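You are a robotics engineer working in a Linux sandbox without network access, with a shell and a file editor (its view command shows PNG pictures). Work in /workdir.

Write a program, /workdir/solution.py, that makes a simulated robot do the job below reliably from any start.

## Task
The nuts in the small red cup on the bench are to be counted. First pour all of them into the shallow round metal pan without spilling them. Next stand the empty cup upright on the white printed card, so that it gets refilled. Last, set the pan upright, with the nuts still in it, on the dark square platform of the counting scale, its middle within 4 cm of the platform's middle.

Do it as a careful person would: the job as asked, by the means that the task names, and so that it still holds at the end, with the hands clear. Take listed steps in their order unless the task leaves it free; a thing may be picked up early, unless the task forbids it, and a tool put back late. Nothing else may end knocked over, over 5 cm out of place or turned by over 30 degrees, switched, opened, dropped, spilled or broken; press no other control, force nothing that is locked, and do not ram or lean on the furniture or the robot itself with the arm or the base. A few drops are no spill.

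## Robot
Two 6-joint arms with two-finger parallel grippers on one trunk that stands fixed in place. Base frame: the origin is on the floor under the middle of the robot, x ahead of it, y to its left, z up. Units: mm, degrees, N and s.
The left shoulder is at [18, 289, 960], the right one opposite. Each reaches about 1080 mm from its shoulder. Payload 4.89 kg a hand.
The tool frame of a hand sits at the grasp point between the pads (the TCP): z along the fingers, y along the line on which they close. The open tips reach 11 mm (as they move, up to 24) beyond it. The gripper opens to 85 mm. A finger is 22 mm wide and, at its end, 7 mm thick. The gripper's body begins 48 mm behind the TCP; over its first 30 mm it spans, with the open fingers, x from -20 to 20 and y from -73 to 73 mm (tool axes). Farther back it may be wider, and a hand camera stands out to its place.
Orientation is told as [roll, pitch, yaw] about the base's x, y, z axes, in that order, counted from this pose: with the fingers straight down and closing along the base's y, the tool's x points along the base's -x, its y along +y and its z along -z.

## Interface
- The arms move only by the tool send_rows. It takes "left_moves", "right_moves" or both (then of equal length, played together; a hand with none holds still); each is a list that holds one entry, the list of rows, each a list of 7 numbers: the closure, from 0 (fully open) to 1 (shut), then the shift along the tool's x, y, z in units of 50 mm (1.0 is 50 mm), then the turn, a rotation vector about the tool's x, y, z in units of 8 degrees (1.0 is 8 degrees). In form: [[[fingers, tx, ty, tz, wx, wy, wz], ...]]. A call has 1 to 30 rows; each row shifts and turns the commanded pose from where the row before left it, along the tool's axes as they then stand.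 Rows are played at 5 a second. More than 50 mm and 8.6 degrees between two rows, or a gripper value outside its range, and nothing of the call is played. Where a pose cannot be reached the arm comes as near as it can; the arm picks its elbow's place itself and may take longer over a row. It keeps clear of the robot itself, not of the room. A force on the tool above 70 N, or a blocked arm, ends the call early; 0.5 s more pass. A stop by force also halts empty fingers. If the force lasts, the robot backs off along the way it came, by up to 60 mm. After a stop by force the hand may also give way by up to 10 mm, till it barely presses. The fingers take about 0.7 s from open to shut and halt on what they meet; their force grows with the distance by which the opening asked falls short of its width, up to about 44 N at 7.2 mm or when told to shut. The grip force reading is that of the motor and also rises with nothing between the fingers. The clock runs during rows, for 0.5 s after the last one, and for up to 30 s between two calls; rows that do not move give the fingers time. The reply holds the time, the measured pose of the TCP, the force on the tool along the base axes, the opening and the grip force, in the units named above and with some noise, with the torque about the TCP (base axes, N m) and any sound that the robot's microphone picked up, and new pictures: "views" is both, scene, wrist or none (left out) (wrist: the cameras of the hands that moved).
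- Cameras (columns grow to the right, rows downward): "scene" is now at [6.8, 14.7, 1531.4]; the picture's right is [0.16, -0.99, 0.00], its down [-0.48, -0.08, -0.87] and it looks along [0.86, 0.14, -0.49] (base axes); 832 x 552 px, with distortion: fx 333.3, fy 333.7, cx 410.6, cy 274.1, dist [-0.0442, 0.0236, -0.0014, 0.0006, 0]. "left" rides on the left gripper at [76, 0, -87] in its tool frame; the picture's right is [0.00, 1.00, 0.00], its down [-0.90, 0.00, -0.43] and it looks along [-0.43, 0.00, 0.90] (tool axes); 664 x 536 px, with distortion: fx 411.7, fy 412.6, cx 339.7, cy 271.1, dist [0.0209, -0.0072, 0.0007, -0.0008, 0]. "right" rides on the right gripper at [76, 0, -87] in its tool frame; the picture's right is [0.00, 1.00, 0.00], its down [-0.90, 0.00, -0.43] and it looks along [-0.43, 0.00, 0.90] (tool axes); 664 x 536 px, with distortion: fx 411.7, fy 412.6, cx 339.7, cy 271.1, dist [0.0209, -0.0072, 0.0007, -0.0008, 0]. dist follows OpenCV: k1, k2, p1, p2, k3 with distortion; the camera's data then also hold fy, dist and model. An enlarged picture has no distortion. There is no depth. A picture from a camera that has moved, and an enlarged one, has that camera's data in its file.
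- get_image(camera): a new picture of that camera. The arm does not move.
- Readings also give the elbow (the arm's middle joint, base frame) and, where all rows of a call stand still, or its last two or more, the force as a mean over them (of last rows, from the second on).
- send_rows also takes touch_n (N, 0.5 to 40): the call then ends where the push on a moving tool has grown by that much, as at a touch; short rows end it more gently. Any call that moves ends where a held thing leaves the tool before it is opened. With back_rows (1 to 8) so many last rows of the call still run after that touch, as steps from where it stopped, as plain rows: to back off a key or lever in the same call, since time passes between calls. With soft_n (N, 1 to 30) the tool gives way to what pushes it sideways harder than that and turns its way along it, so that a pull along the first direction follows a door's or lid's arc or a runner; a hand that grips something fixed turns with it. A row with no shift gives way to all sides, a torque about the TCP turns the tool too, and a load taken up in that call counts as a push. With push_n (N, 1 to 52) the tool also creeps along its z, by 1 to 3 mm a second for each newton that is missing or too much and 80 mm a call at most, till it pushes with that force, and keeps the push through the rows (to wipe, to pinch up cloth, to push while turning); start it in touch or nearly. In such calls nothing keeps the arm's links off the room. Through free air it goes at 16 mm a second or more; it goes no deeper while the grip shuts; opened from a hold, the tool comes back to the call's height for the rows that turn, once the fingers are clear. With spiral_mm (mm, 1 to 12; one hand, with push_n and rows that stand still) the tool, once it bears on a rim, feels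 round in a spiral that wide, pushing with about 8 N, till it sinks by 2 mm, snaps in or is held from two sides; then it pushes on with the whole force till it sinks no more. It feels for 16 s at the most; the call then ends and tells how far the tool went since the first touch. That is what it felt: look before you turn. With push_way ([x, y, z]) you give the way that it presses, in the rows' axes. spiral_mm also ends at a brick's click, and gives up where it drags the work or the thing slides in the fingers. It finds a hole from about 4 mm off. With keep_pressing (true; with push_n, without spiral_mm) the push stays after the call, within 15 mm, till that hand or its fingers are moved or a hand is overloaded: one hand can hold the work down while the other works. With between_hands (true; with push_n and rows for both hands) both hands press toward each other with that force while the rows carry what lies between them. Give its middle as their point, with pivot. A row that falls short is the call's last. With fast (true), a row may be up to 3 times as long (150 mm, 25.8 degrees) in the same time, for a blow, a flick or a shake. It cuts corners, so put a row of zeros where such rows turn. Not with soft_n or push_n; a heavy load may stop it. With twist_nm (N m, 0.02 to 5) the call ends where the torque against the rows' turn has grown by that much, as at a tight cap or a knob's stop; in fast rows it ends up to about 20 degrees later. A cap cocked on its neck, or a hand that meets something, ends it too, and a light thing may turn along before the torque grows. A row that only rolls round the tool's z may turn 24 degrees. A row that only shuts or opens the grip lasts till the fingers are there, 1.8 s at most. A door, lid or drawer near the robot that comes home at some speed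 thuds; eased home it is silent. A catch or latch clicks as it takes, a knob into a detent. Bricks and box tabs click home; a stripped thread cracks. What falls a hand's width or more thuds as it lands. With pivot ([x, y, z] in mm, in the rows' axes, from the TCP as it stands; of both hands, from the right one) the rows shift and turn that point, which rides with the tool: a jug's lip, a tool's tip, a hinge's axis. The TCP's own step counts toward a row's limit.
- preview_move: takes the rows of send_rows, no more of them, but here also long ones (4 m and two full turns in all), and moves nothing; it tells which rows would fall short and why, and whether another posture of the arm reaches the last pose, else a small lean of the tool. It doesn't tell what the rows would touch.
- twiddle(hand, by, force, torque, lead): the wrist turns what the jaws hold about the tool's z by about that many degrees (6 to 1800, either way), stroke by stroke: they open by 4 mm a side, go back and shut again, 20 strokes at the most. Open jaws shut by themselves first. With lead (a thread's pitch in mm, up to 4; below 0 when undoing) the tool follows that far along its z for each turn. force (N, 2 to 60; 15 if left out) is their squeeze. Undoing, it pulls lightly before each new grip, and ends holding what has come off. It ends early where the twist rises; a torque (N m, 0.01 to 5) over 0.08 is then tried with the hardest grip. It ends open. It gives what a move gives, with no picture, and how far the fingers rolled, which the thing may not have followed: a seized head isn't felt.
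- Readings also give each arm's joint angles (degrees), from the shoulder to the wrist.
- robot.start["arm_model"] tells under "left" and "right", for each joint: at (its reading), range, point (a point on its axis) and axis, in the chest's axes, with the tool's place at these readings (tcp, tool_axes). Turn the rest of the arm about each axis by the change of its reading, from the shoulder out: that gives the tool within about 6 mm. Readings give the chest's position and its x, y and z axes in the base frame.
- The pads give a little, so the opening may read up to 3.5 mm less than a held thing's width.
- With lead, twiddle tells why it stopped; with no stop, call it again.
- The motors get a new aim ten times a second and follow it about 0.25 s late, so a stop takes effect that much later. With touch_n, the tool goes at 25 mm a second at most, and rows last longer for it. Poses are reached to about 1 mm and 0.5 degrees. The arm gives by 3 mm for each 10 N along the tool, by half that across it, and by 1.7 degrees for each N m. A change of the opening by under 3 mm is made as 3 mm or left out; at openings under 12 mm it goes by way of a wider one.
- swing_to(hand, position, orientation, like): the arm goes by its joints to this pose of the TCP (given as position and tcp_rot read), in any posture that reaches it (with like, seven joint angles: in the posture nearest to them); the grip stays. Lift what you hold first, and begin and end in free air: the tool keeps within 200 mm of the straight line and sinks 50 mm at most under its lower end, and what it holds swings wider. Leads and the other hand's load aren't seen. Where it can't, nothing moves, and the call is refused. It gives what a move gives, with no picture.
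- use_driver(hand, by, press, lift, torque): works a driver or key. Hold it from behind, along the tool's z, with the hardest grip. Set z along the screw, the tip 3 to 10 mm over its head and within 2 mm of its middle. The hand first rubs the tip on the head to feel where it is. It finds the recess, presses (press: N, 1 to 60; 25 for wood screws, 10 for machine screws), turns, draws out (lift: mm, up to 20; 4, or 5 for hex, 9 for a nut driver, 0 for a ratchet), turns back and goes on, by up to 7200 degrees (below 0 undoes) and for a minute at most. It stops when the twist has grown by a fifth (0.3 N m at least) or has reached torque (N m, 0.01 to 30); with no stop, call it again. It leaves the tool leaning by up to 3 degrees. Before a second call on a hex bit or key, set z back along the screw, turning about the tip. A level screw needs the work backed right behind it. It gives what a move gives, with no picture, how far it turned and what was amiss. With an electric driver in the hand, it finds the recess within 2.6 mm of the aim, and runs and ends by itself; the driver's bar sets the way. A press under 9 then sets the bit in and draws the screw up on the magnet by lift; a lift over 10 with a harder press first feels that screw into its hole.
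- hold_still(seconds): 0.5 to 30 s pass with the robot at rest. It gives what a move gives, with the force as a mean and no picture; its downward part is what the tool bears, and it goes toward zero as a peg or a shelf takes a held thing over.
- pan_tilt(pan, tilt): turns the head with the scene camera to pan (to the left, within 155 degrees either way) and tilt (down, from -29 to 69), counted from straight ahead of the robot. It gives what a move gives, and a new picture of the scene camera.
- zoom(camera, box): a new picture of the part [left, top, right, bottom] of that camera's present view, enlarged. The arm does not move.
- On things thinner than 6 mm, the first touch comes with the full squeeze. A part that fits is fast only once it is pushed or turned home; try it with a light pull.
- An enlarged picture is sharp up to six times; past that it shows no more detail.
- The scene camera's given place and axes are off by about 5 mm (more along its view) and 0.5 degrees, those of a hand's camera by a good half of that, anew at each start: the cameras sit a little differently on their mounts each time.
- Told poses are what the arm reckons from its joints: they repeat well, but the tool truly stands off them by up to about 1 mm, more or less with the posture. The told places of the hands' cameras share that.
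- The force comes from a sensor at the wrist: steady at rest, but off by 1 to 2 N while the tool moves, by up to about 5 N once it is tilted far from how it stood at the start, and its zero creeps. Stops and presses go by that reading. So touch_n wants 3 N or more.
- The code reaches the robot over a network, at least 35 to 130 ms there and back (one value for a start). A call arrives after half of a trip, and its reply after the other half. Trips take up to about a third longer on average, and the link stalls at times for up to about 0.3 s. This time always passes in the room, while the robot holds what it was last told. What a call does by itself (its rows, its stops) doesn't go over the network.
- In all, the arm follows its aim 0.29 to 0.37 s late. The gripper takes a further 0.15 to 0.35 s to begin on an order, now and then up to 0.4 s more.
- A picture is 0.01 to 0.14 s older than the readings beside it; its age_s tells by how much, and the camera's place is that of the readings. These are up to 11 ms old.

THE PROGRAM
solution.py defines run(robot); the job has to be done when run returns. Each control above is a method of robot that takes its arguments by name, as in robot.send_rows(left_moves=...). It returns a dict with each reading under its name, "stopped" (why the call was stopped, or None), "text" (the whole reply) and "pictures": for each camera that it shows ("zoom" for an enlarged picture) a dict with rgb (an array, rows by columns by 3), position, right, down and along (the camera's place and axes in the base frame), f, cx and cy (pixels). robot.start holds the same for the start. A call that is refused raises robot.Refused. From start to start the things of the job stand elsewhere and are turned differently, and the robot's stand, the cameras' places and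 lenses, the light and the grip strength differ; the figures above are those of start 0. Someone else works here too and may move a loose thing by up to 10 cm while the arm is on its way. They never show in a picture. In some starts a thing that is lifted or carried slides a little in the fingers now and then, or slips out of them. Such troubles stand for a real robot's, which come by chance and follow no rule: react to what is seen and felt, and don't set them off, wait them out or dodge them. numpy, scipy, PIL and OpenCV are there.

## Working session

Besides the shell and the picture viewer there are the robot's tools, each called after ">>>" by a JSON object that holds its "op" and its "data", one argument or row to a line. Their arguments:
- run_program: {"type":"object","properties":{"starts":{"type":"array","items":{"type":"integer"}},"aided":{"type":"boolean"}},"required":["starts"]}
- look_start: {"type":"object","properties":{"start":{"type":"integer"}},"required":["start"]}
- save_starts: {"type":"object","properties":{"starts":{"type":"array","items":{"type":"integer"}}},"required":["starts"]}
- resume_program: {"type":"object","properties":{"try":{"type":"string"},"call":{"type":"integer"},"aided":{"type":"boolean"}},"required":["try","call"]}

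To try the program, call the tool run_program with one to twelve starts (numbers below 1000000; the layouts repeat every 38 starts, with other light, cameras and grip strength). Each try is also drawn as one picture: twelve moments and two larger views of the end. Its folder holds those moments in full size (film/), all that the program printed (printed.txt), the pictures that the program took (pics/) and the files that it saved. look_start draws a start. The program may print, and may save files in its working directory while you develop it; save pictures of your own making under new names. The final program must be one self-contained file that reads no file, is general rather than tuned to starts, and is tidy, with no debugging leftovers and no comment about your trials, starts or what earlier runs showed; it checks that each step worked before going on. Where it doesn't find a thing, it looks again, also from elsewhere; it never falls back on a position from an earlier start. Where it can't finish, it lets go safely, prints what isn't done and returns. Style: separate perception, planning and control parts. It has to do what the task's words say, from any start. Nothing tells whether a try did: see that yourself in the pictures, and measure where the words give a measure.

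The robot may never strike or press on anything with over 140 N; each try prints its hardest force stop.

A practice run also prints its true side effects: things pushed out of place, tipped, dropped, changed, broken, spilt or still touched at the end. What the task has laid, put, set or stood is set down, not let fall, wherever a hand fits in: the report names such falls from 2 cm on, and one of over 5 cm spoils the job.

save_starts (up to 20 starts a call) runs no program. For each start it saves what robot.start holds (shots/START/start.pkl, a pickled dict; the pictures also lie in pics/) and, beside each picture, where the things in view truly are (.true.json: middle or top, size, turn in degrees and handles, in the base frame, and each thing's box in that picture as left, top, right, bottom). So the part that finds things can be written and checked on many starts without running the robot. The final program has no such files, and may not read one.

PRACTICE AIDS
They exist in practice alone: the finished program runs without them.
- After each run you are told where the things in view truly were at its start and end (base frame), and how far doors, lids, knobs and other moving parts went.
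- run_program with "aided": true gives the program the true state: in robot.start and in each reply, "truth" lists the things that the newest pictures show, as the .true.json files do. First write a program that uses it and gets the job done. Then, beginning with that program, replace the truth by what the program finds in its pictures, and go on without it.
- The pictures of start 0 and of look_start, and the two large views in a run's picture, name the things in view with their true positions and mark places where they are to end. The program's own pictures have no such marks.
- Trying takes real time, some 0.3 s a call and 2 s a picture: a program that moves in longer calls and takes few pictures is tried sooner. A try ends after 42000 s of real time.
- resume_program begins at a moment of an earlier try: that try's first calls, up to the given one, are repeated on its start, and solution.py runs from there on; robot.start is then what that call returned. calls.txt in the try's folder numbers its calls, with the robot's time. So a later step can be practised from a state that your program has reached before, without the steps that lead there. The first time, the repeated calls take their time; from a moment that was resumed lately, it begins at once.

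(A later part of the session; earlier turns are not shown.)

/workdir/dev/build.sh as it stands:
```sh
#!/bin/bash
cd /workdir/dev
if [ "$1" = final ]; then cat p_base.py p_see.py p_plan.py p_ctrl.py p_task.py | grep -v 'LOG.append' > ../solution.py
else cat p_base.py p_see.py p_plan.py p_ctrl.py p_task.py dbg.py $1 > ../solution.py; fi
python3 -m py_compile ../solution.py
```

View /tmp/m.png

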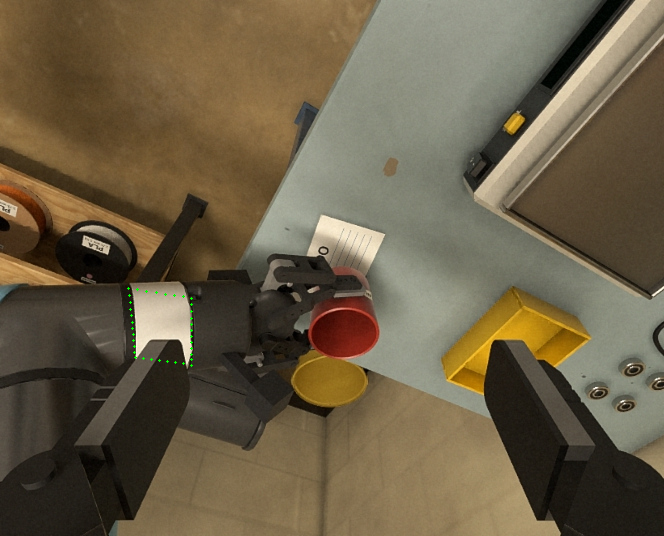

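>>> {"op": "run_program", "data": {
  "starts": [208,201,212,213,214,215,216,217,218,219],
  "aided": true
}}

```text
start 208: the program ran to its end; ended at 183 s after 111 calls; force stops 0; side effects: none; picture: runs/022_start208/film.png
truly, at the start (base frame, mm): nut cup middle [682.0, -95.0, 898.0], turned -65.0 degrees; soil pan middle [858.0, 196.0, 885.0], turned 7.0 degrees; test card middle [804.0, -334.0, 861.0], turned -38.0 degrees; counting scale pan top top [870.0, -30.0, 932.0], turned -90.0 degrees; counting scale switch middle [743.0, -125.0, 896.0], turned to -0.0 degrees (shut 0.0, open 24.0); counting scale tare key middle [744.0, -80.0, 900.0], slid to -0.0 (shut 0.0, open 3.0)
truly, at the end (base frame, mm): nut cup middle [808.0, -331.0, 900.0], turned -71.0 degrees; soil pan middle [871.0, -25.0, 957.0], turned 10.0 degrees; test card middle [804.0, -334.0, 861.0], turned -38.0 degrees; counting scale pan top top [870.0, -30.0, 931.0], turned -90.0 degrees; counting scale switch middle [743.0, -125.0, 896.0], turned to -0.0 degrees (shut 0.0, open 24.0)
truly, parts that move: counting scale switch turns from 0 (shut) to 24 (open) degrees: -0 at the start, -0 to -0 on the way, -0 at the end; counting scale tare key slides from 0 (shut) to 3 (open) mm: -0 at the start, -0 to -0 on the way, -0 at the end; counting scale pan slides from -1 (shut) to 7 (open) mm: 0 at the start, 0 to 0.5 on the way, 0.5 at the end; label printer lid turns from 0 (shut) to 100 (open) degrees: -0 at the start, -0 to -0 on the way, -0 at the end; label printer print key slides from 0 (shut) to 3 (open) mm: -0 at the start, -0 to -0 on the way, -0 at the end; reflow oven start key slides from 0 (shut) to 3 (open) mm: -0 at the start, -0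 to -0 on the way, -0 at the end
Done: the nuts are in the pan, the cup is on the card, the pan is on the scale.

start 201: the program ran to its end; ended at 162 s after 96 calls; force stops 0; side effects: none; picture: runs/022_start201/film.png
truly, at the start (base frame, mm): nut cup middle [690.0, -135.0, 898.0], turned 22.0 degrees; soil pan middle [666.0, 268.0, 885.0], turned 162.0 degrees; test card middle [792.0, -278.0, 861.0], turned 97.0 degrees; counting scale pan top top [870.0, -30.0, 932.0], turned -90.0 degrees; counting scale switch middle [743.0, -125.0, 896.0], turned to -0.0 degrees (shut 0.0, open 24.0); counting scale tare key middle [744.0, -80.0, 900.0], slid to -0.0 (shut 0.0, open 3.0)
truly, at the end (base frame, mm): nut cup middle [793.0, -274.0, 900.0], turned 21.0 degrees; soil pan middle [864.0, -23.0, 957.0], turned 158.0 degrees; test card middle [792.0, -278.0, 861.0], turned 97.0 degrees; counting scale pan top top [870.0, -30.0, 931.0], turned -90.0 degrees; counting scale switch middle [743.0, -125.0, 896.0], turned to -0.0 degrees (shut 0.0, open 24.0)
truly, parts that move: counting scale switch turns from 0 (shut) to 24 (open) degrees: -0 at the start, -0 to -0 on the way, -0 at the end; counting scale tare key slides from 0 (shut) to 3 (open) mm: -0 at the start, -0 to -0 on the way, -0 at the end; counting scale pan slides from -1 (shut) to 7 (open) mm: 0 at the start, 0 to 0.5 on the way, 0.5 at the end; label printer print key slides from 0 (shut) to 3 (open) mm: -0 at the start, -0 to -0 on the way, -0 at the end; reflow oven start key slides from 0 (shut) to 3 (open) mm: -0 at the start, -0 to -0 on the way, -0 at the end; label printer lid turns from 0 (shut) to 100 (open) degrees: -0 at the start, -0 to -0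 on the way, -0 at the end
Done: the nuts are in the pan, the cup is on the card, the pan is on the scale.

start 212: the program ran to its end; ended at 150 s after 91 calls; force stops 0; side effects: none; picture: runs/022_start212/film.png
truly, at the start (base frame, mm): nut cup middle [668.0, -90.0, 898.0], turned 79.0 degrees; soil pan middle [710.0, 200.0, 885.0], turned 0.0 degrees; test card middle [757.0, -378.0, 861.0], turned -173.0 degrees; counting scale pan top top [870.0, -30.0, 932.0], turned -90.0 degrees
truly, at the end (base frame, mm): nut cup middle [761.0, -376.0, 900.0], turned 79.0 degrees; soil pan middle [872.0, -30.0, 957.0], turned 1.0 degrees; test card middle [757.0, -379.0, 861.0], turned -173.0 degrees; counting scale pan top top [870.0, -30.0, 931.0], turned -90.0 degrees; counting scale switch middle [743.0, -125.0, 896.0], turned to -0.0 degrees (shut 0.0, open 24.0)
truly, parts that move: counting scale switch turns from 0 (shut) to 24 (open) degrees: -0 at the start, -0 to -0 on the way, -0 at the end; counting scale tare key slides from 0 (shut) to 3 (open) mm: -0 at the start, -0 to -0 on the way, -0 at the end; counting scale pan slides from -1 (shut) to 7 (open) mm: 0 at the start, 0 to 0.5 on the way, 0.5 at the end; label printer print key slides from 0 (shut) to 3 (open) mm: -0 at the start, -0 to -0 on the way, -0 at the end; label printer lid turns from 0 (shut) to 100 (open) degrees: -0 at the start, -0 to -0 on the way, -0 at the end; reflow oven start key slides from 0 (shut) to 3 (open) mm: -0 at the start, -0 to -0 on the way, -0 at the end
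Done: the nuts are in the pan, the cup is on the card, the pan is on the scale.

start 213: the program ran to its end; ended at 154 s after 91 calls; force stops 0; side effects: none; picture: runs/022_start213/film.png
truly, at the start (base frame, mm): nut cup middle [618.0, 27.0, 898.0], turned -172.0 degrees; soil pan middle [673.0, 254.0, 885.0], turned -158.0 degrees; test card middle [717.0, -307.0, 861.0], turned -100.0 degrees; counting scale pan top top [820.0, 20.0, 932.0], turned -90.0 degrees; counting scale switch middle [693.0, -75.0, 896.0], turned to -0.0 degrees (shut 0.0, open 24.0); counting scale tare key middle [694.0, -30.0, 900.0], slid to -0.0 (shut 0.0, open 3.0)
truly, at the end (base frame, mm): nut cup middle [716.0, -313.0, 900.0], turned 177.0 degrees; soil pan middle [818.0, 24.0, 957.0], turned -158.0 degrees; test card middle [717.0, -307.0, 861.0], turned -100.0 degrees; counting scale pan top top [820.0, 20.0, 931.0], turned -90.0 degrees
truly, parts that move: counting scale switch turns from 0 (shut) to 24 (open) degrees: -0 at the start, -0 to -0 on the way, -0 at the end; counting scale tare key slides from 0 (shut) to 3 (open) mm: -0 at the start, -0 to -0 on the way, -0 at the end; counting scale pan slides from -1 (shut) to 7 (open) mm: 0 at the start, 0 to 0.5 on the way, 0.5 at the end; label printer print key slides from 0 (shut) to 3 (open) mm: -0 at the start, -0 to -0 on the way, -0 at the end; label printer lid turns from 0 (shut) to 100 (open) degrees: -0 at the start, -0 to -0 on the way, -0 at the end; reflow oven start key slides from 0 (shut) to 3 (open) mm: -0 at the start, -0 to -0 on the way, -0 at the end
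Done: the nuts are in the pan, the cup is on the card, the pan is on the scale.

start 214: the program ran to its end; ended at 150 s after 90 calls; force stops 0; side effects: none; picture: runs/022_start214/film.png
truly, at the start (base frame, mm): nut cup middle [615.0, 12.0, 898.0], turned 80.0 degrees; soil pan middle [709.0, 169.0, 885.0], turned -3.0 degrees; test card middle [626.0, -312.0, 861.0], turned -103.0 degrees; counting scale pan top top [820.0, -80.0, 932.0], turned -90.0 degrees; counting scale switch middle [693.0, -175.0, 896.0], turned to -0.0 degrees (shut 0.0, open 24.0); counting scale tare key middle [694.0, -130.0, 900.0], slid to -0.0 (shut 0.0, open 3.0); label printer print key middle [789.0, 287.0, 910.0], slid to -0.0 (shut 0.0, open 3.0); counting scale pan middle [820.0, -80.0, 931.0], slid to 0.0 (shut -1.0, open 7.0)
truly, at the end (base frame, mm): nut cup middle [628.0, -307.0, 900.0], turned 49.0 degrees; soil pan middle [817.0, -77.0, 957.0], turned -3.0 degrees; test card middle [626.0, -312.0, 861.0], turned -103.0 degrees; counting scale pan top top [820.0, -80.0, 931.0], turned -90.0 degrees; counting scale switch middle [693.0, -175.0, 896.0], turned to -0.0 degrees (shut 0.0, open 24.0); counting scale tare key middle [694.0, -130.0, 900.0], slid to -0.0 (shut 0.0, open 3.0); pasted circuit board middle [640.0, 490.0, 868.0], turned -85.0 degrees; parts tray middle [910.0, -350.0, 880.0], turned -88.0 degrees
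truly, parts that move: counting scale switch turns from 0 (shut) to 24 (open) degrees: -0 at the start, -0 to -0 on the way, -0 at the end; counting scale tare key slides from 0 (shut) to 3 (open) mm: -0 at the start, -0 to -0 on the way, -0 at the end; label printer print key slides from 0 (shut) to 3 (open) mm: -0 at the start, -0 to -0 on the way, -0 at the end; counting scale pan slides from -1 (shut) to 7 (open) mm: 0 at the start, 0 to 0.5 on the way, 0.5 at the end; label printer lid turns from 0 (shut) to 100 (open) degrees: -0 at the start, -0 to -0 on the way, -0 at the end; reflow oven start key slides from 0 (shut) to 3 (open) mm: -0 at the start, -0 to -0 on the way, -0 at the end; reflow oven profile dial turns from 0 (shut) to 90 (open) degrees: 0 at the start, 0 to 0 on the way, 0 at the end
Done: the nuts are in the pan, the cup is on the card, the pan is on the scale.

start 215: the program ran to its end; ended at 171 s after 93 calls; force stops 0; side effects: none; picture: runs/022_start215/film.png
truly, at the start (base frame, mm): nut cup middle [673.0, -167.0, 898.0], turned -66.0 degrees; soil pan middle [671.0, 332.0, 885.0], turned -88.0 degrees; test card middle [777.0, -398.0, 861.0], turned 170.0 degrees; counting scale pan top top [870.0, -30.0, 932.0], turned -90.0 degrees; label printer print key middle [839.0, 337.0, 910.0], slid to -0.0 (shut 0.0, open 3.0); counting scale switch middle [743.0, -125.0, 896.0], turned to -0.0 degrees (shut 0.0, open 24.0)
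truly, at the end (base frame, mm): nut cup middle [778.0, -398.0, 900.0], turned -66.0 degrees; soil pan middle [866.0, -32.0, 957.0], turned -90.0 degrees; test card middle [777.0, -398.0, 861.0], turned 170.0 degrees; counting scale pan top top [870.0, -30.0, 931.0], turned -90.0 degrees; counting scale switch middle [743.0, -125.0, 896.0], turned to -0.0 degrees (shut 0.0, open 24.0)
truly, parts that move: label printer print key slides from 0 (shut) to 3 (open) mm: -0 at the start, -0 to -0 on the way, -0 at the end; counting scale switch turns from 0 (shut) to 24 (open) degrees: -0 at the start, -0 to -0 on the way, -0 at the end; counting scale tare key slides from 0 (shut) to 3 (open) mm: -0 at the start, -0 to -0 on the way, -0 at the end; counting scale pan slides from -1 (shut) to 7 (open) mm: 0 at the start, 0 to 0.5 on the way, 0.5 at the end; reflow oven start key slides from 0 (shut) to 3 (open) mm: -0 at the start, -0 to -0 on the way, -0 at the end; label printer lid turns from 0 (shut) to 100 (open) degrees: -0 at the start, -0 to -0 on the way, -0 at the end
Done: the nuts are in the pan, the cup is on the card, the pan is on the scale.

start 216: the program ran to its end; ended at 156 s after 92 calls; force stops 0; side effects: none; picture: runs/022_start216/film.png
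truly, at the start (base frame, mm): nut cup middle [663.0, 42.0, 898.0], turned -124.0 degrees; soil pan middle [672.0, 236.0, 885.0], turned 1.0 degrees; test card middle [771.0, -256.0, 861.0], turned 2.0 degrees; counting scale pan top top [870.0, -30.0, 932.0], turned -90.0 degrees; counting scale switch middle [743.0, -125.0, 896.0], turned to -0.0 degrees (shut 0.0, open 24.0); counting scale tare key middle [744.0, -80.0, 900.0], slid to -0.0 (shut 0.0, open 3.0)
truly, at the end (base frame, mm): nut cup middle [778.0, -253.0, 900.0], turned -135.0 degrees; soil pan middle [864.0, -37.0, 957.0], turned 2.0 degrees; test card middle [771.0, -256.0, 861.0], turned 2.0 degrees; counting scale pan top top [870.0, -30.0, 931.0], turned -90.0 degrees; counting scale switch middle [743.0, -125.0, 896.0], turned to -0.0 degrees (shut 0.0, open 24.0)
truly, parts that move: counting scale switch turns from 0 (shut) to 24 (open) degrees: -0 at the start, -0 to -0 on the way, -0 at the end; counting scale tare key slides from 0 (shut) to 3 (open) mm: -0 at the start, -0 to -0 on the way, -0 at the end; counting scale pan slides from -1 (shut) to 7 (open) mm: 0 at the start, 0 to 0.5 on the way, 0.5 at the end; label printer print key slides from 0 (shut) to 3 (open) mm: -0 at the start, -0 to -0 on the way, -0 at the end; reflow oven start key slides from 0 (shut) to 3 (open) mm: -0 at the start, -0 to -0 on the way, -0 at the end; label printer lid turns from 0 (shut) to 100 (open) degrees: -0 at the start, -0 to -0 on the way, -0 at the end
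Done: the nuts are in the pan, the cup is on the card, the pan is on the scale.

start 217: the program ran to its end; ended at 151 s after 89 calls; force stops 0; side effects: none; picture: runs/022_start217/film.png
truly, at the start (base frame, mm): nut cup middle [604.0, 84.0, 898.0], turned -6.0 degrees; soil pan middle [781.0, 129.0, 885.0], turned 178.0 degrees; test card middle [675.0, -403.0, 861.0], turned 57.0 degrees; counting scale pan top top [820.0, -80.0, 932.0], turned -90.0 degrees; counting scale switch middle [693.0, -175.0, 896.0], turned to -0.0 degrees (shut 0.0, open 24.0); counting scale tare key middle [694.0, -130.0, 900.0], slid to -0.0 (shut 0.0, open 3.0)
truly, at the end (base frame, mm): nut cup middle [677.0, -406.0, 900.0], turned -55.0 degrees; soil pan middle [813.0, -84.0, 957.0], turned 177.0 degrees; test card middle [675.0, -403.0, 861.0], turned 57.0 degrees; counting scale pan top top [820.0, -80.0, 931.0], turned -90.0 degrees; counting scale switch middle [693.0, -175.0, 896.0], turned to -0.0 degrees (shut 0.0, open 24.0); counting scale tare key middle [694.0, -130.0, 900.0], slid to -0.0 (shut 0.0, open 3.0); pasted circuit board middle [640.0, 490.0, 868.0], turned -85.0 degrees; parts tray middle [910.0, -350.0, 880.0], turned -88.0 degrees
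truly, parts that move: counting scale switch turns from 0 (shut) to 24 (open) degrees: -0 at the start, -0 to -0 on the way, -0 at the end; counting scale tare key slides from 0 (shut) to 3 (open) mm: -0 at the start, -0 to -0 on the way, -0 at the end; counting scale pan slides from -1 (shut) to 7 (open) mm: 0 at the start, 0 to 0.5 on the way, 0.5 at the end; label printer print key slides from 0 (shut) to 3 (open) mm: -0 at the start, -0 to -0 on the way, -0 at the end; label printer lid turns from 0 (shut) to 100 (open) degrees: -0 at the start, -0 to -0 on the way, -0 at the end; reflow oven start key slides from 0 (shut) to 3 (open) mm: -0 at the start, -0 to -0 on the way, -0 at the end
Done: the nuts are in the pan, the cup is on the card, the pan is on the scale.

start 218: the program ran to its end; ended at 150 s after 91 calls; force stops 0; side effects: none; picture: runs/022_start218/film.png
truly, at the start (base frame, mm): nut cup middle [706.0, -84.0, 898.0], turned 89.0 degrees; soil pan middle [802.0, 195.0, 885.0], turned -3.0 degrees; test card middle [708.0, -379.0, 861.0], turned -18.0 degrees; counting scale pan top top [920.0, -30.0, 932.0], turned -90.0 degrees; counting scale switch middle [793.0, -125.0, 896.0], turned to -0.0 degrees (shut 0.0, open 24.0); counting scale tare key middle [794.0, -80.0, 900.0], slid to -0.0 (shut 0.0, open 3.0)
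truly, at the end (base frame, mm): nut cup middle [707.0, -377.0, 900.0], turned 64.0 degrees; soil pan middle [919.0, -29.0, 957.0], turned -3.0 degrees; test card middle [707.0, -379.0, 861.0], turned -18.0 degrees; counting scale pan top top [920.0, -30.0, 931.0], turned -90.0 degrees
truly, parts that move: counting scale switch turns from 0 (shut) to 24 (open) degrees: -0 at the start, -0 to -0 on the way, -0 at the end; counting scale tare key slides from 0 (shut) to 3 (open) mm: -0 at the start, -0 to -0 on the way, -0 at the end; counting scale pan slides from -1 (shut) to 7 (open) mm: 0 at the start, 0 to 0.5 on the way, 0.5 at the end; label printer print key slides from 0 (shut) to 3 (open) mm: -0 at the start, -0 to -0 on the way, -0 at the end; label printer lid turns from 0 (shut) to 100 (open) degrees: -0 at the start, -0 to -0 on the way, -0 at the end; reflow oven start key slides from 0 (shut) to 3 (open) mm: -0 at the start, -0 to -0 on the way, -0 at the end
Done: the nuts are in the pan, the cup is on the card, the pan is on the scale.

start 219: the program ran to its end; ended at 180 s after 112 calls; force stops 0; side effects: none; picture: runs/022_start219/film.png
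truly, at the start (base frame, mm): nut cup middle [734.0, -146.0, 898.0], turned -87.0 degrees; soil pan middle [727.0, 265.0, 885.0], turned -101.0 degrees; test card middle [730.0, -363.0, 861.0], turned -50.0 degrees; counting scale pan top top [920.0, -30.0, 932.0], turned -90.0 degrees
truly, at the end (base frame, mm): nut cup middle [735.0, -361.0, 900.0], turned -93.0 degrees; soil pan middle [915.0, -23.0, 957.0], turned -104.0 degrees; test card middle [730.0, -363.0, 861.0], turned -50.0 degrees; counting scale pan top top [920.0, -30.0, 931.0], turned -90.0 degrees
truly, parts that move: counting scale tare key slides from 0 (shut) to 3 (open) mm: -0 at the start, -0 to -0 on the way, -0 at the end; counting scale switch turns from 0 (shut) to 24 (open) degrees: -0 at the start, -0 to -0 on the way, -0 at the end; counting scale pan slides from -1 (shut) to 7 (open) mm: 0 at the start, 0 to 0.5 on the way, 0.5 at the end; label printer print key slides from 0 (shut) to 3 (open) mm: -0 at the start, -0 to -0 on the way, -0 at the end; reflow oven start key slides from 0 (shut) to 3 (open) mm: -0 at the start, -0 to -0 on the way, -0 at the end; label printer lid turns from 0 (shut) to 100 (open) degrees: -0 at the start, -0 to -0 on the way, -0 at the end
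Trying to pour the nuts into the pan: the cup has slid in the fingers.
Done: the nuts are in the pan, the cup is on the card, the pan is on the scale.
```

```bash
cd /workdir && dev/build.sh final && wc -l solution.py && grep -n "LOG" solution.py | head; awk 'length>100' solution.py | head; python -m pyflakes solution.py 2>&1 | head; ls runs | tail -5
```

```text
1818 solution.py
python3.13: No module named pyflakes
022_start215
022_start216
022_start217
022_start218
022_start219
```

```bash
cd /workdir && sed -n 1,620p solution.py
```

```text
"""Pour the nuts into the pan, stand the cup on the card, set the pan on the scale.

The right hand works the cup from the side; the left hand watches the pour and carries the pan
by its wall. Parts: geometry, perception, planning, control, and the job that ties them together.
Units are mm, degrees and N, in the robot's base frame unless said otherwise.
"""
from dataclasses import dataclass, replace
from functools import partial
from itertools import chain, product, takewhile

import cv2
import numpy as np
from scipy import ndimage
from scipy.optimize import least_squares
from scipy.spatial.transform import Rotation


# =================================================================================================
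# The things of the job
# =================================================================================================

@dataclass(frozen=True)
class Vessel:
    """A round, open, slightly flared vessel. Its own frame sits in the middle of its foot."""
    name: str
    rim_radius: float
    foot_radius: float
    height: float
    grip_widths: tuple  # the least and the greatest opening of a hand that holds it
    touch: float        # the change of force that tells that it has been set down

    def radius_at(self, height):
        return self.foot_radius + (self.rim_radius - self.foot_radius) * height / self.height

    def surface(self):
        """Points on the wall and under the foot."""
        walls = [ring(self.radius_at(h), h, 24) for h in np.linspace(0, self.height, 4)]
        return np.vstack(walls + [ring(self.foot_radius / 2, 0.0, 8)])

    @property
    def flare(self):
        return np.degrees(np.arctan2(self.rim_radius - self.foot_radius, self.height))


CUP = Vessel("cup", 35.0, 31.5, 75.0, (57.0, 72.0), 3.5)
PAN = Vessel("pan", 75.0, 67.0, 50.0, (1.2, 7.5), 4.5)
BENCH_Z = 860.0
LYING_Z = BENCH_Z + CUP.radius_at(CUP.height / 2)
CARD_SIZE = (127.0, 76.0)
CARD_Z = BENCH_Z + 2.0
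PLATFORM_SIZE = (212.0, 191.0)
PLATFORM_Z = BENCH_Z + 72.0
PLATFORM_LIP = 9.0
SCALE_SIZE = (244.0, 258.0)
SCALE_HEIGHT = 62.0

# The part of the room that the hands can work in: (least, greatest) x and y.
WORK_AREA = ((440.0, 1120.0), (-640.0, 680.0))


class Trouble(Exception):
    """A step cannot be done, or did not work."""


# =================================================================================================
# Geometry. A pose is a 4 x 4 matrix; most functions also take stacks of them.
# =================================================================================================

X, Y, Z = np.eye(3)
FINGERS_DOWN = np.diag([-1.0, 1.0, -1.0, 1.0])


def shift(vector):
    vector = np.asarray(vector, float)
    pose = np.broadcast_to(np.eye(4), vector.shape[:-1] + (4, 4)).copy()
    pose[..., :3, 3] = vector
    return pose


def turn(axis, degrees):
    degrees = np.asarray(degrees, float)
    pose = shift(np.zeros(degrees.shape + (3,)))
    vectors = np.radians(degrees).reshape(-1, 1) * axis
    pose[..., :3, :3] = Rotation.from_rotvec(vectors).as_matrix().reshape(degrees.shape + (3, 3))
    return pose


def place_of(pose):
    return pose[..., :3, 3]


def transform(pose, points):
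    """The points (n x 3), given in the pose's frame, in the frame that the pose is given in."""
    return points @ np.swapaxes(pose[..., :3, :3], -1, -2) + place_of(pose)[..., None, :]


def direction(azimuth):
    azimuth = np.radians(azimuth)
    return np.stack([np.cos(azimuth), np.sin(azimuth), np.zeros_like(azimuth)], -1)


def azimuth_of(vector):
    return np.degrees(np.arctan2(vector[..., 1], vector[..., 0]))


def angle_between(azimuth, other):
    return np.abs((azimuth - other + 180.0) % 360.0 - 180.0)


def level_distance(a, b):
    return np.linalg.norm((np.asarray(a) - b)[..., :2], axis=-1)


def at_height(place, z):
    return np.array([place[0], place[1], z])


def offsets_in(pose, points):
    """How far the points lie from the pose's origin along its x and its y."""
    return np.abs((points - place_of(pose)) @ pose[:3, :2])


def tilt_of(pose):
    return np.degrees(np.arccos(np.clip(pose[..., 2, 2], -1, 1)))


def heading_of(pose):
    return azimuth_of(pose[..., :3, 0])


def ring(radius, height, count):
    return radius * direction(np.arange(count) * 360.0 / count) + height * Z


def rotation_between(a, b):
    """The rotation vector from pose a to pose b, in degrees about a's axes."""
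    return Rotation.from_matrix(a[:3, :3].T @ b[:3, :3]).as_rotvec(degrees=True)


def box_corners(size, height):
    return np.array(list(product((-size[0] / 2, size[0] / 2), (-size[1] / 2, size[1] / 2),
                                 (0.0, height))))


def interpolate(waypoints, step, angle):
    """Poses along straight lines through the waypoints, without the first waypoint."""
    poses = []
    for a, b in zip(waypoints[:-1], waypoints[1:]):
        way, rotation = place_of(b) - place_of(a), rotation_between(a, b)
        length = max(np.linalg.norm(way) / step, np.linalg.norm(rotation) / angle)
        count = max(1, int(np.ceil(length - 1e-6)))
        for part in np.arange(1, count + 1) / count:
            poses.append(shift(part * way) @ a @ turn(rotation, part))
    return np.array(poses)


def cup_middle(pose):
    return place_of(pose @ shift(CUP.height / 2 * Z))


def lying_pose(middle, heading):
    """The pose of a cup that lies on its side, with its mouth toward the heading."""
    return shift(middle) @ turn(Z, heading) @ turn(Y, 90 - CUP.flare) @ shift(-CUP.height / 2 * Z)


def pose_from_reading(position, roll_pitch_yaw):
    pose = shift(position)
    pose[:3, :3] = Rotation.from_euler("xyz", roll_pitch_yaw, degrees=True).as_matrix()
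    return pose @ FINGERS_DOWN


def orientation_reading(pose):
    return Rotation.from_matrix((pose @ FINGERS_DOWN)[:3, :3]).as_euler("xyz", degrees=True)


class Kinematics:
    """Closed-form joint angles of one arm, with its measures taken from the robot's arm model.

    The left arm is the mirror image of the right one. With the wrist flipped, a hand that points
    forward has its camera on top and the forearm above it.
    """

    TURNING = [0, 1, 3, 4, 5, 6]  # the third of the seven joint readings never moves

    def __init__(self, start, hand, flipped):
        model = start["arm_model"][hand]
        self.mirror = np.array([1.0, -1.0 if hand == "left" else 1.0, 1.0])
        self.flipped = flipped
        self.low, self.high = np.array(model["range"])[self.TURNING].T
        base, shoulder, elbow, wrist1, wrist2, wrist3 = (
            np.array(model["point"])[self.TURNING] * self.mirror)
        along, across = direction(model["at"][0]), direction(model["at"][0] + 90.0)
        tcp = np.array(model["tcp"]) * self.mirror
        tool_z = np.array(model["tool_axes"])[2] * self.mirror
        self.base = base + np.array(start["chest position"]) * self.mirror
        self.upper = np.hypot((elbow - shoulder) @ along, (elbow - shoulder) @ Z)
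        self.fore = np.hypot((wrist1 - elbow) @ along, (wrist1 - elbow) @ Z)
        self.forearm_offset = (wrist1 - base) @ across
        self.wrist_offset = (wrist2 - base) @ across
        self.tool_length = (tcp - wrist2) @ tool_z
        self.wrist_link = np.linalg.norm(np.cross(wrist3 - wrist2, tool_z))

    def solve(self, poses):
        """Joint angles, and points along forearm and wrist. Out of reach, the elbow reads 0."""
        tool_x, tool_z = poses[..., :3, 0] * self.mirror, poses[..., :3, 2] * self.mirror
        centre = place_of(poses) * self.mirror - self.tool_length * tool_z - self.base
        radius = np.hypot(centre[..., 0], centre[..., 1])
        q1 = azimuth_of(centre) - np.degrees(np.arcsin(np.minimum(self.wrist_offset / radius, 1)))
        along, across = direction(q1), direction(q1 + 90.0)
        sign = -1.0 if self.flipped else 1.0
        q5 = sign * np.arccos(np.clip(np.sum(tool_z * across, -1), -1, 1))
        pitch = np.arctan2(sign * np.sum(tool_z * along, -1), -sign * tool_z[..., 2])
        link = np.cos(pitch)[..., None] * along + np.sin(pitch)[..., None] * Z
        wrist2 = centre - self.wrist_link * link
        out, up = np.sum(wrist2 * along, -1), wrist2[..., 2]
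        cosine = (out**2 + up**2 - self.upper**2 - self.fore**2) / (2 * self.upper * self.fore)
        q3 = np.arccos(np.clip(cosine, -1, 1))
        q2 = np.arctan2(out, up) - np.arctan2(self.fore * np.sin(q3),
                                              self.upper + self.fore * np.cos(q3))
        q6 = np.arctan2(-np.sum(np.cross(link, tool_x) * tool_z, -1), -np.sum(link * tool_x, -1))
        joints = np.stack([q1, *np.degrees([q2, q3, pitch + q2 + q3, q5, q6])], -1)
        middle = (self.low + self.high) / 2
        joints = (joints - middle + 180.0) % 360.0 - 180.0 + middle

        wrist1 = wrist2 - (self.wrist_offset - self.forearm_offset) * across
        elbow = (self.upper * (np.sin(q2)[..., None] * along + np.cos(q2)[..., None] * Z)
                 + self.forearm_offset * across)
        points = [elbow + part * (wrist1 - elbow) for part in np.linspace(0.2, 1.0, 6)]
        points += [wrist1 - 20 * across, (wrist1 + wrist2) / 2, wrist2, (wrist2 + centre) / 2,
                   centre, centre - 20 * tool_z]
        return joints, (np.stack(points, -2) + self.base) * self.mirror

    def ease(self, joints):
        """How many degrees the joints keep from their stops, full stretch and a locked wrist."""
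        stops = np.minimum(joints - self.low, self.high - joints).min(-1)
        wrist = np.abs(joints[..., 4])
        return np.minimum(stops, np.minimum(wrist - 15.0, 155.0 - wrist))

    def seven_joints(self, pose):
        return np.insert(self.solve(pose)[0], 2, 0.0).tolist()


# =================================================================================================
# Perception
# =================================================================================================

CELL = 5.0
GRID = np.stack(np.meshgrid(np.arange(*WORK_AREA[0], CELL), np.arange(*WORK_AREA[1], CELL),
                            indexing="ij"), -1)
RELIEF_TOP = 200.0
LOW_RELIEF = 10.0


class View:
    """A picture with its camera."""

    def __init__(self, picture):
        self.rgb = np.asarray(picture["rgb"], np.float32)
        self.position = np.asarray(picture["position"], float)
        self.axes = np.array([picture["right"], picture["down"], picture["along"]], float)
        self.focal = np.array([picture["f"], picture.get("fy", picture["f"])], float)
        self.centre = np.array([picture["cx"], picture["cy"]], float)
        self.distortion = np.asarray(picture.get("dist", np.zeros(5)), float)
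        self.size = np.array(self.rgb.shape[1::-1])

    def project(self, points):
        local = (points - self.position) @ self.axes.T
        depth = np.maximum(local[..., 2], 1e-3)
        x, y = np.clip(local[..., 0] / depth, -2, 2), np.clip(local[..., 1] / depth, -2, 2)
        k1, k2, p1, p2, k3 = self.distortion
        r2 = x * x + y * y
        gain = np.maximum(1 + r2 * (k1 + r2 * (k2 + r2 * k3)), 0.7)
        bent = np.stack([x * gain + 2 * p1 * x * y + p2 * (r2 + 2 * x * x),
                         y * gain + p1 * (r2 + 2 * y * y) + 2 * p2 * x * y], -1)
        return bent * self.focal + self.centre

    def shows(self, pixels, border=2):
        return np.all((pixels >= border) & (pixels < self.size - border), axis=-1)

    def pixels_per_mm(self, point):
        return self.focal[0] / max((point - self.position) @ self.axes[2], 1.0)

    def outline_mask(self, points, grow=0.0):
        """The pixels within the convex outline of the points, grown by so many mm."""
        mask = np.zeros(self.rgb.shape[:2], np.uint8)
        hull = cv2.convexHull(np.round(self.project(points)).astype(np.int32))
        cv2.fillConvexPoly(mask, hull, 1)
        if grow:
            width = max(1, round(2 * grow * self.pixels_per_mm(points.mean(0))))
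            cv2.polylines(mask, [hull], True, 1, min(width, 200))
        return mask.astype(bool)


def sample(image, pixels):
    pixels = np.asarray(pixels, np.float32)
    return cv2.remap(image, pixels[..., 0], pixels[..., 1], cv2.INTER_LINEAR,
                     borderMode=cv2.BORDER_REPLICATE)


def blur(image, sigma):
    return cv2.GaussianBlur(image, (0, 0), sigma)


def redness(rgb):
    return (rgb[..., 0] - rgb[..., 1:].max(-1)) / (rgb[..., 0] + 12.0)


class TopView:
    """A view, redrawn as the level plane at height z looks from straight above."""

    def __init__(self, view, z, step, near=None, reach=None):
        area = WORK_AREA if near is None else [(v - reach, v + reach) for v in near[:2]]
        xs, ys = (np.arange(low, high, step) for low, high in area)
        self.points = np.stack(np.meshgrid(xs, ys, [z], indexing="ij"), -1)[:, :, 0]
        self.step = step
        pixels = view.project(self.points)
        self.seen = view.shows(pixels, border=4)
        spread = 0.4 * step * view.pixels_per_mm(self.points[self.seen].mean(0)
                                                 if self.seen.any() else self.points[0, 0])
        self.rgb = sample(blur(view.rgb, max(spread, 0.6)), pixels)

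    def edges(self, image, faint):
        """The gradient of the image's logarithm as x + iy, with all clear edges of length 1."""
        smooth = blur(np.log(image + 15.0), 1.0)
        gradient = np.gradient(smooth, axis=0) + 1j * np.gradient(smooth, axis=1)
        return gradient / np.hypot(np.abs(gradient), faint) * self.seen

    def correlate(self, field, outline, weights):
        """At each cell, the mean of field times weight over the outline laid around that cell."""
        cells = outline[:, :2] / self.step
        half = int(np.abs(cells).max()) + 2
        kernel = np.zeros((2 * half + 1, 2 * half + 1), complex)
        corner = np.floor(cells).astype(int)
        for offset in product((0, 1), repeat=2):
            share = np.prod(1 - np.abs(corner + offset - cells), axis=1)
            np.add.at(kernel, tuple((corner + offset + half).T), share * weights / len(weights))
        parts = [cv2.filter2D(np.float32(part(field)), -1, np.float32(part(kernel)),
                              borderType=cv2.BORDER_CONSTANT) for part in (np.real, np.imag)]
        return parts[0] + parts[1]

    def peak(self, score):
        """The place of the best score, finer than a cell, and that score."""
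        inner = score[1:-1, 1:-1]
        i, j = np.add(np.unravel_index(inner.argmax(), inner.shape), 1)
        point = self.points[i, j].copy()
        slices = score[i - 1:i + 2, j], score[i, j - 1:j + 2]
        for axis, (before, here, after) in enumerate(slices):
            bend = min(before - 2 * here + after, -1e-6)
            point[axis] += self.step * np.clip((before - after) / (2 * bend), -0.5, 0.5)
        return point, float(score[i, j])


def circle_score(top, radius):
    """How much of a circle of about that radius shows around each cell: 1 for all of it."""
    edges = top.edges(top.rgb.mean(-1), faint=0.015)**2
    normals = ring(1.0, 0.0, 180)
    weights = (normals[:, 0] + 1j * normals[:, 1])**2
    return np.max([top.correlate(edges, normals * (radius + change), weights)
                   for change in (-2.0, -0.5, 1.0)], axis=0)


def believable(top, best_within, near, sure, likely):
    """The match to believe, or None. best_within gives a match and its score for a mask of cells.

    A clear match counts as far off as a thing may have been moved, a partly hidden one only where
    the thing is expected; and that place is given up only for a match that is plainly better.
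    """
    away = np.zeros(top.seen.shape) if near is None else level_distance(top.points, near)
    match, best = best_within(away < 140.0)
    if near is not None:
        expected, score = best_within(away < 15.0)
        if score >= max(likely, (0.9 if best >= sure else 0.75) * best):
            return expected
    return match if best >= sure else None


def floor_under_pan(places, platform):
    """The height at which a pan would stand at these places: on bench, platform or its lip."""
    if platform is None:
        return np.full(places.shape[:-1], BENCH_Z)
    inside = (np.divide(PLATFORM_SIZE, 2) - offsets_in(platform, places)).min(-1)
    return np.select([inside > PAN.foot_radius - 2, inside > -10],
                     [PLATFORM_Z, PLATFORM_Z + PLATFORM_LIP], BENCH_Z)


def pan_scores(view, near, platform):
    """For each cell, how well the circles of a pan's rim and foot fit, were it standing there."""
    top = TopView(view, BENCH_Z, 1.5, near, 220.0)
    floors = floor_under_pan(top.points, platform)
    score = np.zeros(floors.shape)
    for floor in np.unique(floors):
        rim, foot = (circle_score(TopView(view, floor + height, 1.5, near, 220.0), radius)
                     for height, radius in ((PAN.height, PAN.rim_radius), (1.0, PAN.foot_radius)))
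        score += (floors == floor) * (0.6 * rim + 0.4 * ndimage.maximum_filter(foot, 3))
    return top, score


def find_pan(view, near=None, platform=None):
    """The middle of the pan's foot, or None."""
    top, score = pan_scores(view, near, platform)
    point = believable(top, lambda mask: top.peak(score * mask), near, sure=0.6, likely=0.4)
    return None if point is None else at_height(point, floor_under_pan(point, platform))


def pan_stands_at(view, foot):
    """Whether the pan still stands on the bench where this camera, from this place, found it."""
    top, score = pan_scores(view, foot, None)
    return score[level_distance(top.points, foot) < 4.0].max() >= max(0.45, 0.86 * score.max())


def find_rectangle(top, edges, allowed, size, hidden=None):
    """The rectangle of that size with the most edges rising inward: its pose and score.

    Where the outline runs through hidden cells, it gets the benefit of the doubt.
    """
    outline, inward = [], []
    for normal, (across, along) in ((X, size), (-X, size), (Y, size[::-1]), (-Y, size[::-1])):
        steps = np.arange(-along / 2 + 3, along / 2 - 2, top.step)[:, None]
        outline.append(normal * across / 2 + steps * np.cross(Z, normal))
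        inward.append(np.full(len(steps), -normal[0] - 1j * normal[1]))
    outline, inward = np.vstack(outline), np.concatenate(inward)

    def best_at(yaw):
        turned = transform(turn(Z, yaw), outline)
        score = top.correlate(edges, turned, inward * np.exp(1j * np.radians(yaw)))
        if hidden is not None:
            score += 0.8 * top.correlate(hidden, turned, np.ones(len(turned)))
        point, best = top.peak(score * allowed)
        return point, yaw, best

    _, yaw, _ = max(map(best_at, np.arange(0.0, 180.0, 4.0)), key=lambda found: found[2])
    point, yaw, best = max(map(best_at, yaw + np.arange(-2.0, 2.1)), key=lambda found: found[2])
    return shift(point) @ turn(Z, yaw), best


def hue_of(rgb):
    """Blue and green against red, whatever the brightness."""
    logs = np.log(rgb + 8.0)
    return logs[..., :0:-1] - logs[..., :1]


def bench_colour(view):
    """The bench is the bluest of the large, light surfaces in the middle of the work area."""
    top = TopView(view, BENCH_Z, 5.0, np.mean(WORK_AREA, axis=1), 330.0)
    colours = top.rgb[top.seen & (top.rgb.mean(-1) > 60)]
    if len(colours) < 2:
        return np.full(3, 128.0)
    blueness = hue_of(colours)[:, 0]
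    return np.median(colours[blueness >= np.percentile(blueness, 50)], axis=0)


def find_card(view, near=None, cup=None):
    """The card's pose, found as a white rectangle on the bench, also behind a cup; or None."""
    top = TopView(view, CARD_Z, 2.0, near, 220.0)
    against_bench = top.rgb / bench_colour(view)
    white = (against_bench.min(-1) > 1.1) & top.seen
    coloured = against_bench.min(-1) < 0.4 * against_bench.max(-1)
    allowed = cv2.blur(np.float32(white), (55, 55)) > 0.08
    edges = top.edges(top.rgb[..., ::2].mean(-1), faint=0.02) * ~ndimage.binary_dilation(coloured)
    hidden = None
    if cup is not None:
        covered = np.float32(view.outline_mask(cup + CUP.surface(), grow=2.0))
        hidden = sample(covered, view.project(top.points)) * top.seen
        edges *= 1 - hidden
    return believable(
        top, lambda mask: find_rectangle(top, edges, allowed & mask, CARD_SIZE, hidden),
        near, sure=0.8, likely=0.35 if cup is None else 0.6)


def find_platform(view, near=None):
    """The pose of the scale's platform, found as a dark rectangle inside its lip; or None."""
    top = TopView(view, PLATFORM_Z + PLATFORM_LIP, 3.0, near, 250.0)
    brightness = top.rgb.mean(-1)
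    dark = (brightness < 0.85 * bench_colour(view).mean()) & (redness(top.rgb) < 0.35)
    allowed = cv2.blur(np.float32(dark & top.seen), (50, 50)) > 0.7
    edges = -top.edges(brightness, faint=0.03)
    pose = believable(top, lambda mask: find_rectangle(top, edges, allowed & mask, PLATFORM_SIZE),
                      near, sure=0.7, likely=0.45)
    return None if pose is None else shift(-PLATFORM_LIP * Z) @ pose


def cup_outline(view, pose, whole=False):
    """Points on the cup's outline in the view, in its own frame, and at each of them the outline's
    direction and the wall's normal. Unless whole, the outline is that of the cup's upper part."""
    camera = transform(np.linalg.inv(pose), view.position[None])[0]
    grazing = np.degrees(np.arccos(min(CUP.radius_at(camera[2]) / np.hypot(*camera[:2]), 1.0)))
    far, near = np.linspace(grazing + 4, 356 - grazing), np.linspace(4 - grazing, grazing - 4)
    marks = list(product(far if camera[2] > CUP.height else near, [CUP.height - 0.6]))
    if whole:
        marks += product(far if camera[2] < 0 else near, [0.6])
    if grazing > 20:
        depths = np.linspace(4, CUP.height - 4, 40) if whole else np.linspace(4, 30, 6)
        marks += product((grazing, -grazing), CUP.height - depths)
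    azimuths, heights = np.hsplit(np.array(marks), 2)
    outward = direction(azimuth_of(camera) + azimuths[:, 0])
    along = np.where((heights < 1) | (heights > CUP.height - 1), np.cross(Z, outward), Z)
    return outward * CUP.radius_at(heights) + heights * Z, along, outward


def fit_cup(view, pose_for, guess, spread, reaches, whole=False):
    """Fits the cup's outline to the edge of its red. Returns the pose and the share that fits.

    pose_for makes a pose of some values, which lie within about spread of the guess. The edge is
    sought within each of the reaches in turn.
    """
    red = blur(np.clip(redness(blur(view.rgb, 0.8)), 0.1, 0.55), 0.8)
    values, spread = np.array(guess, float), np.array(spread, float)
    for reach in reaches:
        pose = pose_for(values)
        points, along, _ = cup_outline(view, pose, whole)
        pixels = view.project(transform(pose, points))
        tangents = view.project(transform(pose, points + along)) - pixels
        normals = tangents[:, ::-1] * [1, -1] / np.linalg.norm(tangents, axis=1, keepdims=True)
        outside = pixels - view.project(cup_middle(pose))
        normals *= np.sign(np.sum(normals * outside, axis=1, keepdims=True))
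        scale = view.pixels_per_mm(transform(pose, points).mean(0))
        offsets = np.arange(-reach * scale - 2, reach * scale + 2.1, 0.5)
        profiles = sample(red, pixels[:, None] + offsets[:, None] * normals[:, None])
        drops = profiles[:, :-4] - profiles[:, 4:]
        found = (drops.max(1) > 0.04) & view.shows(pixels)
        if found.sum() < 12:
            return pose, 0.0
        edges = pixels + offsets[2:-2][drops.argmax(1), None] * normals

        def misses(trial):
            gaps = np.sum((view.project(transform(pose_for(trial), points)) - edges) * normals, 1)
            return np.concatenate([gaps[found], (trial - guess) / spread])

        fit = least_squares(misses, values, loss="cauchy", f_scale=max(1.0, 0.15 * reach * scale))
        values = fit.x
    fitting = np.abs(fit.fun[:found.sum()]) < max(1.2, 0.7 * scale)
    return pose_for(values), fitting.sum() / len(points)


def find_cup(view, near=None):
    """The pose of the cup, standing upright on the bench or lying on its side; or None."""
    top = TopView(view, BENCH_Z + CUP.height, 2.0, near, 180.0)
    red = np.clip((redness(top.rgb) - 0.2) / 0.2, 0, 1) * top.seen
    inside, outside = (top.correlate(red, ring(CUP.rim_radius + change, 0.0, 90), np.ones(90))
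                       for change in (-3.0, 6.0))
    point, best = top.peak(np.where(inside > 0.4, inside - outside, 0.0))
    if best < 0.15:
        return None
    pose, share = fit_cup(view, shift, point - CUP.height * Z, (50, 50, 1.5), (8, 4, 2))
    if share < 0.8:
        lying, lying_share = lying_cup(view, point)
        if lying_share > max(share + 0.1, 0.65):
            return lying
    return shift(at_height(place_of(pose), BENCH_Z)) if best > 0.3 and share > 0.45 else None


def lying_cup(view, near):
    """The best fit of a cup on its side to the red near that place, and the share that fits.

    The taper of the wall tells the mouth from the foot.
    """
    top = TopView(view, LYING_Z, 2.0, near, 130.0)
    red = (redness(top.rgb) > 0.3) & top.seen
    if not red.any():
        return None, 0.0
    guess = np.median(top.points[red], axis=0)
    fits = [fit_cup(view, lambda values: lying_pose(values[:3], values[3]), [*guess, heading],
                    (50, 50, 1.5, 60), (14, 8, 4, 2), whole=True) for heading in range(0, 360, 30)]
    pose, share = max(fits, key=lambda fit: fit[1])
    sight = cup_middle(pose) - view.position
    return shift(sight * (LYING_Z - cup_middle(pose)[2]) / sight[2]) @ pose, share


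def held_cup(view, tool, grasp):
    """The grasp as the hand's own camera shows it, or None if the cup is not in the hand.

    Between the pads the cup can slide along its axis and along the fingers, and turn about the
    line on which they close.
    """
    def pose_for(values):
        along_axis, forward, sideways, pitch = values
        moved = turn(Y, pitch) @ np.linalg.inv(grasp) @ shift([forward, sideways, along_axis])
        return tool @ moved

    red = blur(np.clip(redness(view.rgb), 0.1, 0.55), 2.0)

    def contrast(values):
        pose = pose_for(values)
        points, _, outward = cup_outline(view, pose)
        inside, outside = (view.project(transform(pose, points + side * outward)[None])
                           for side in (-3.0, 3.0))
        return np.mean((sample(red, inside) - sample(red, outside)) * view.shows(outside))

    fits = []
    for pitch in (0.0, 12.0):
        guesses = product(np.arange(-36.0, 31.0, 4.0), np.arange(-16.0, 21.0, 4.0), [0.0], [pitch])
        guess = max(guesses, key=contrast)
        fits.append(fit_cup(view, pose_for, guess, (30, 20, 5, 4), (5, 3, 1.5)))
    pose, share = max(fits, key=lambda fit: fit[1])
    return np.linalg.inv(leaned_to_floor(view, pose)) @ tool if share > 0.5 else None


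def leaned_to_floor(view, cup):
    """The cup's pose, leaned about its mouth if its bare floor clearly shows elsewhere.

    Seen from nearly straight above, the rim alone does not tell how the cup leans.
    """
    leans = np.arange(-30.0, 31.0)
    poses = cup @ shift(CUP.height * Z) @ turn(Y, leans) @ shift(-CUP.height * Z)
    mouth = np.float32(mouth_mask(view, cup))
    score = np.zeros(len(leans))
    for radius in CUP.foot_radius - np.arange(1.0, 4.0):
        floor = ring(radius, 2.5, 60)
        shown = sample(mouth, view.project(transform(poses, floor)))
        agreement = circle_agreement(view, poses, floor, 2.0, faint=0.005) * shown
        score = np.maximum(score, agreement.sum(1) / np.maximum(shown.sum(1), 36))
    best = score.argmax()
    return poses[best] if score[best] > 0.52 and abs(leans[best]) > 6 else cup


def mouth_mask(view, cup):
    return view.outline_mask(transform(cup, ring(CUP.rim_radius - 4.5, CUP.height, 40)))


def circle_agreement(view, poses, points, tolerance, faint):
```

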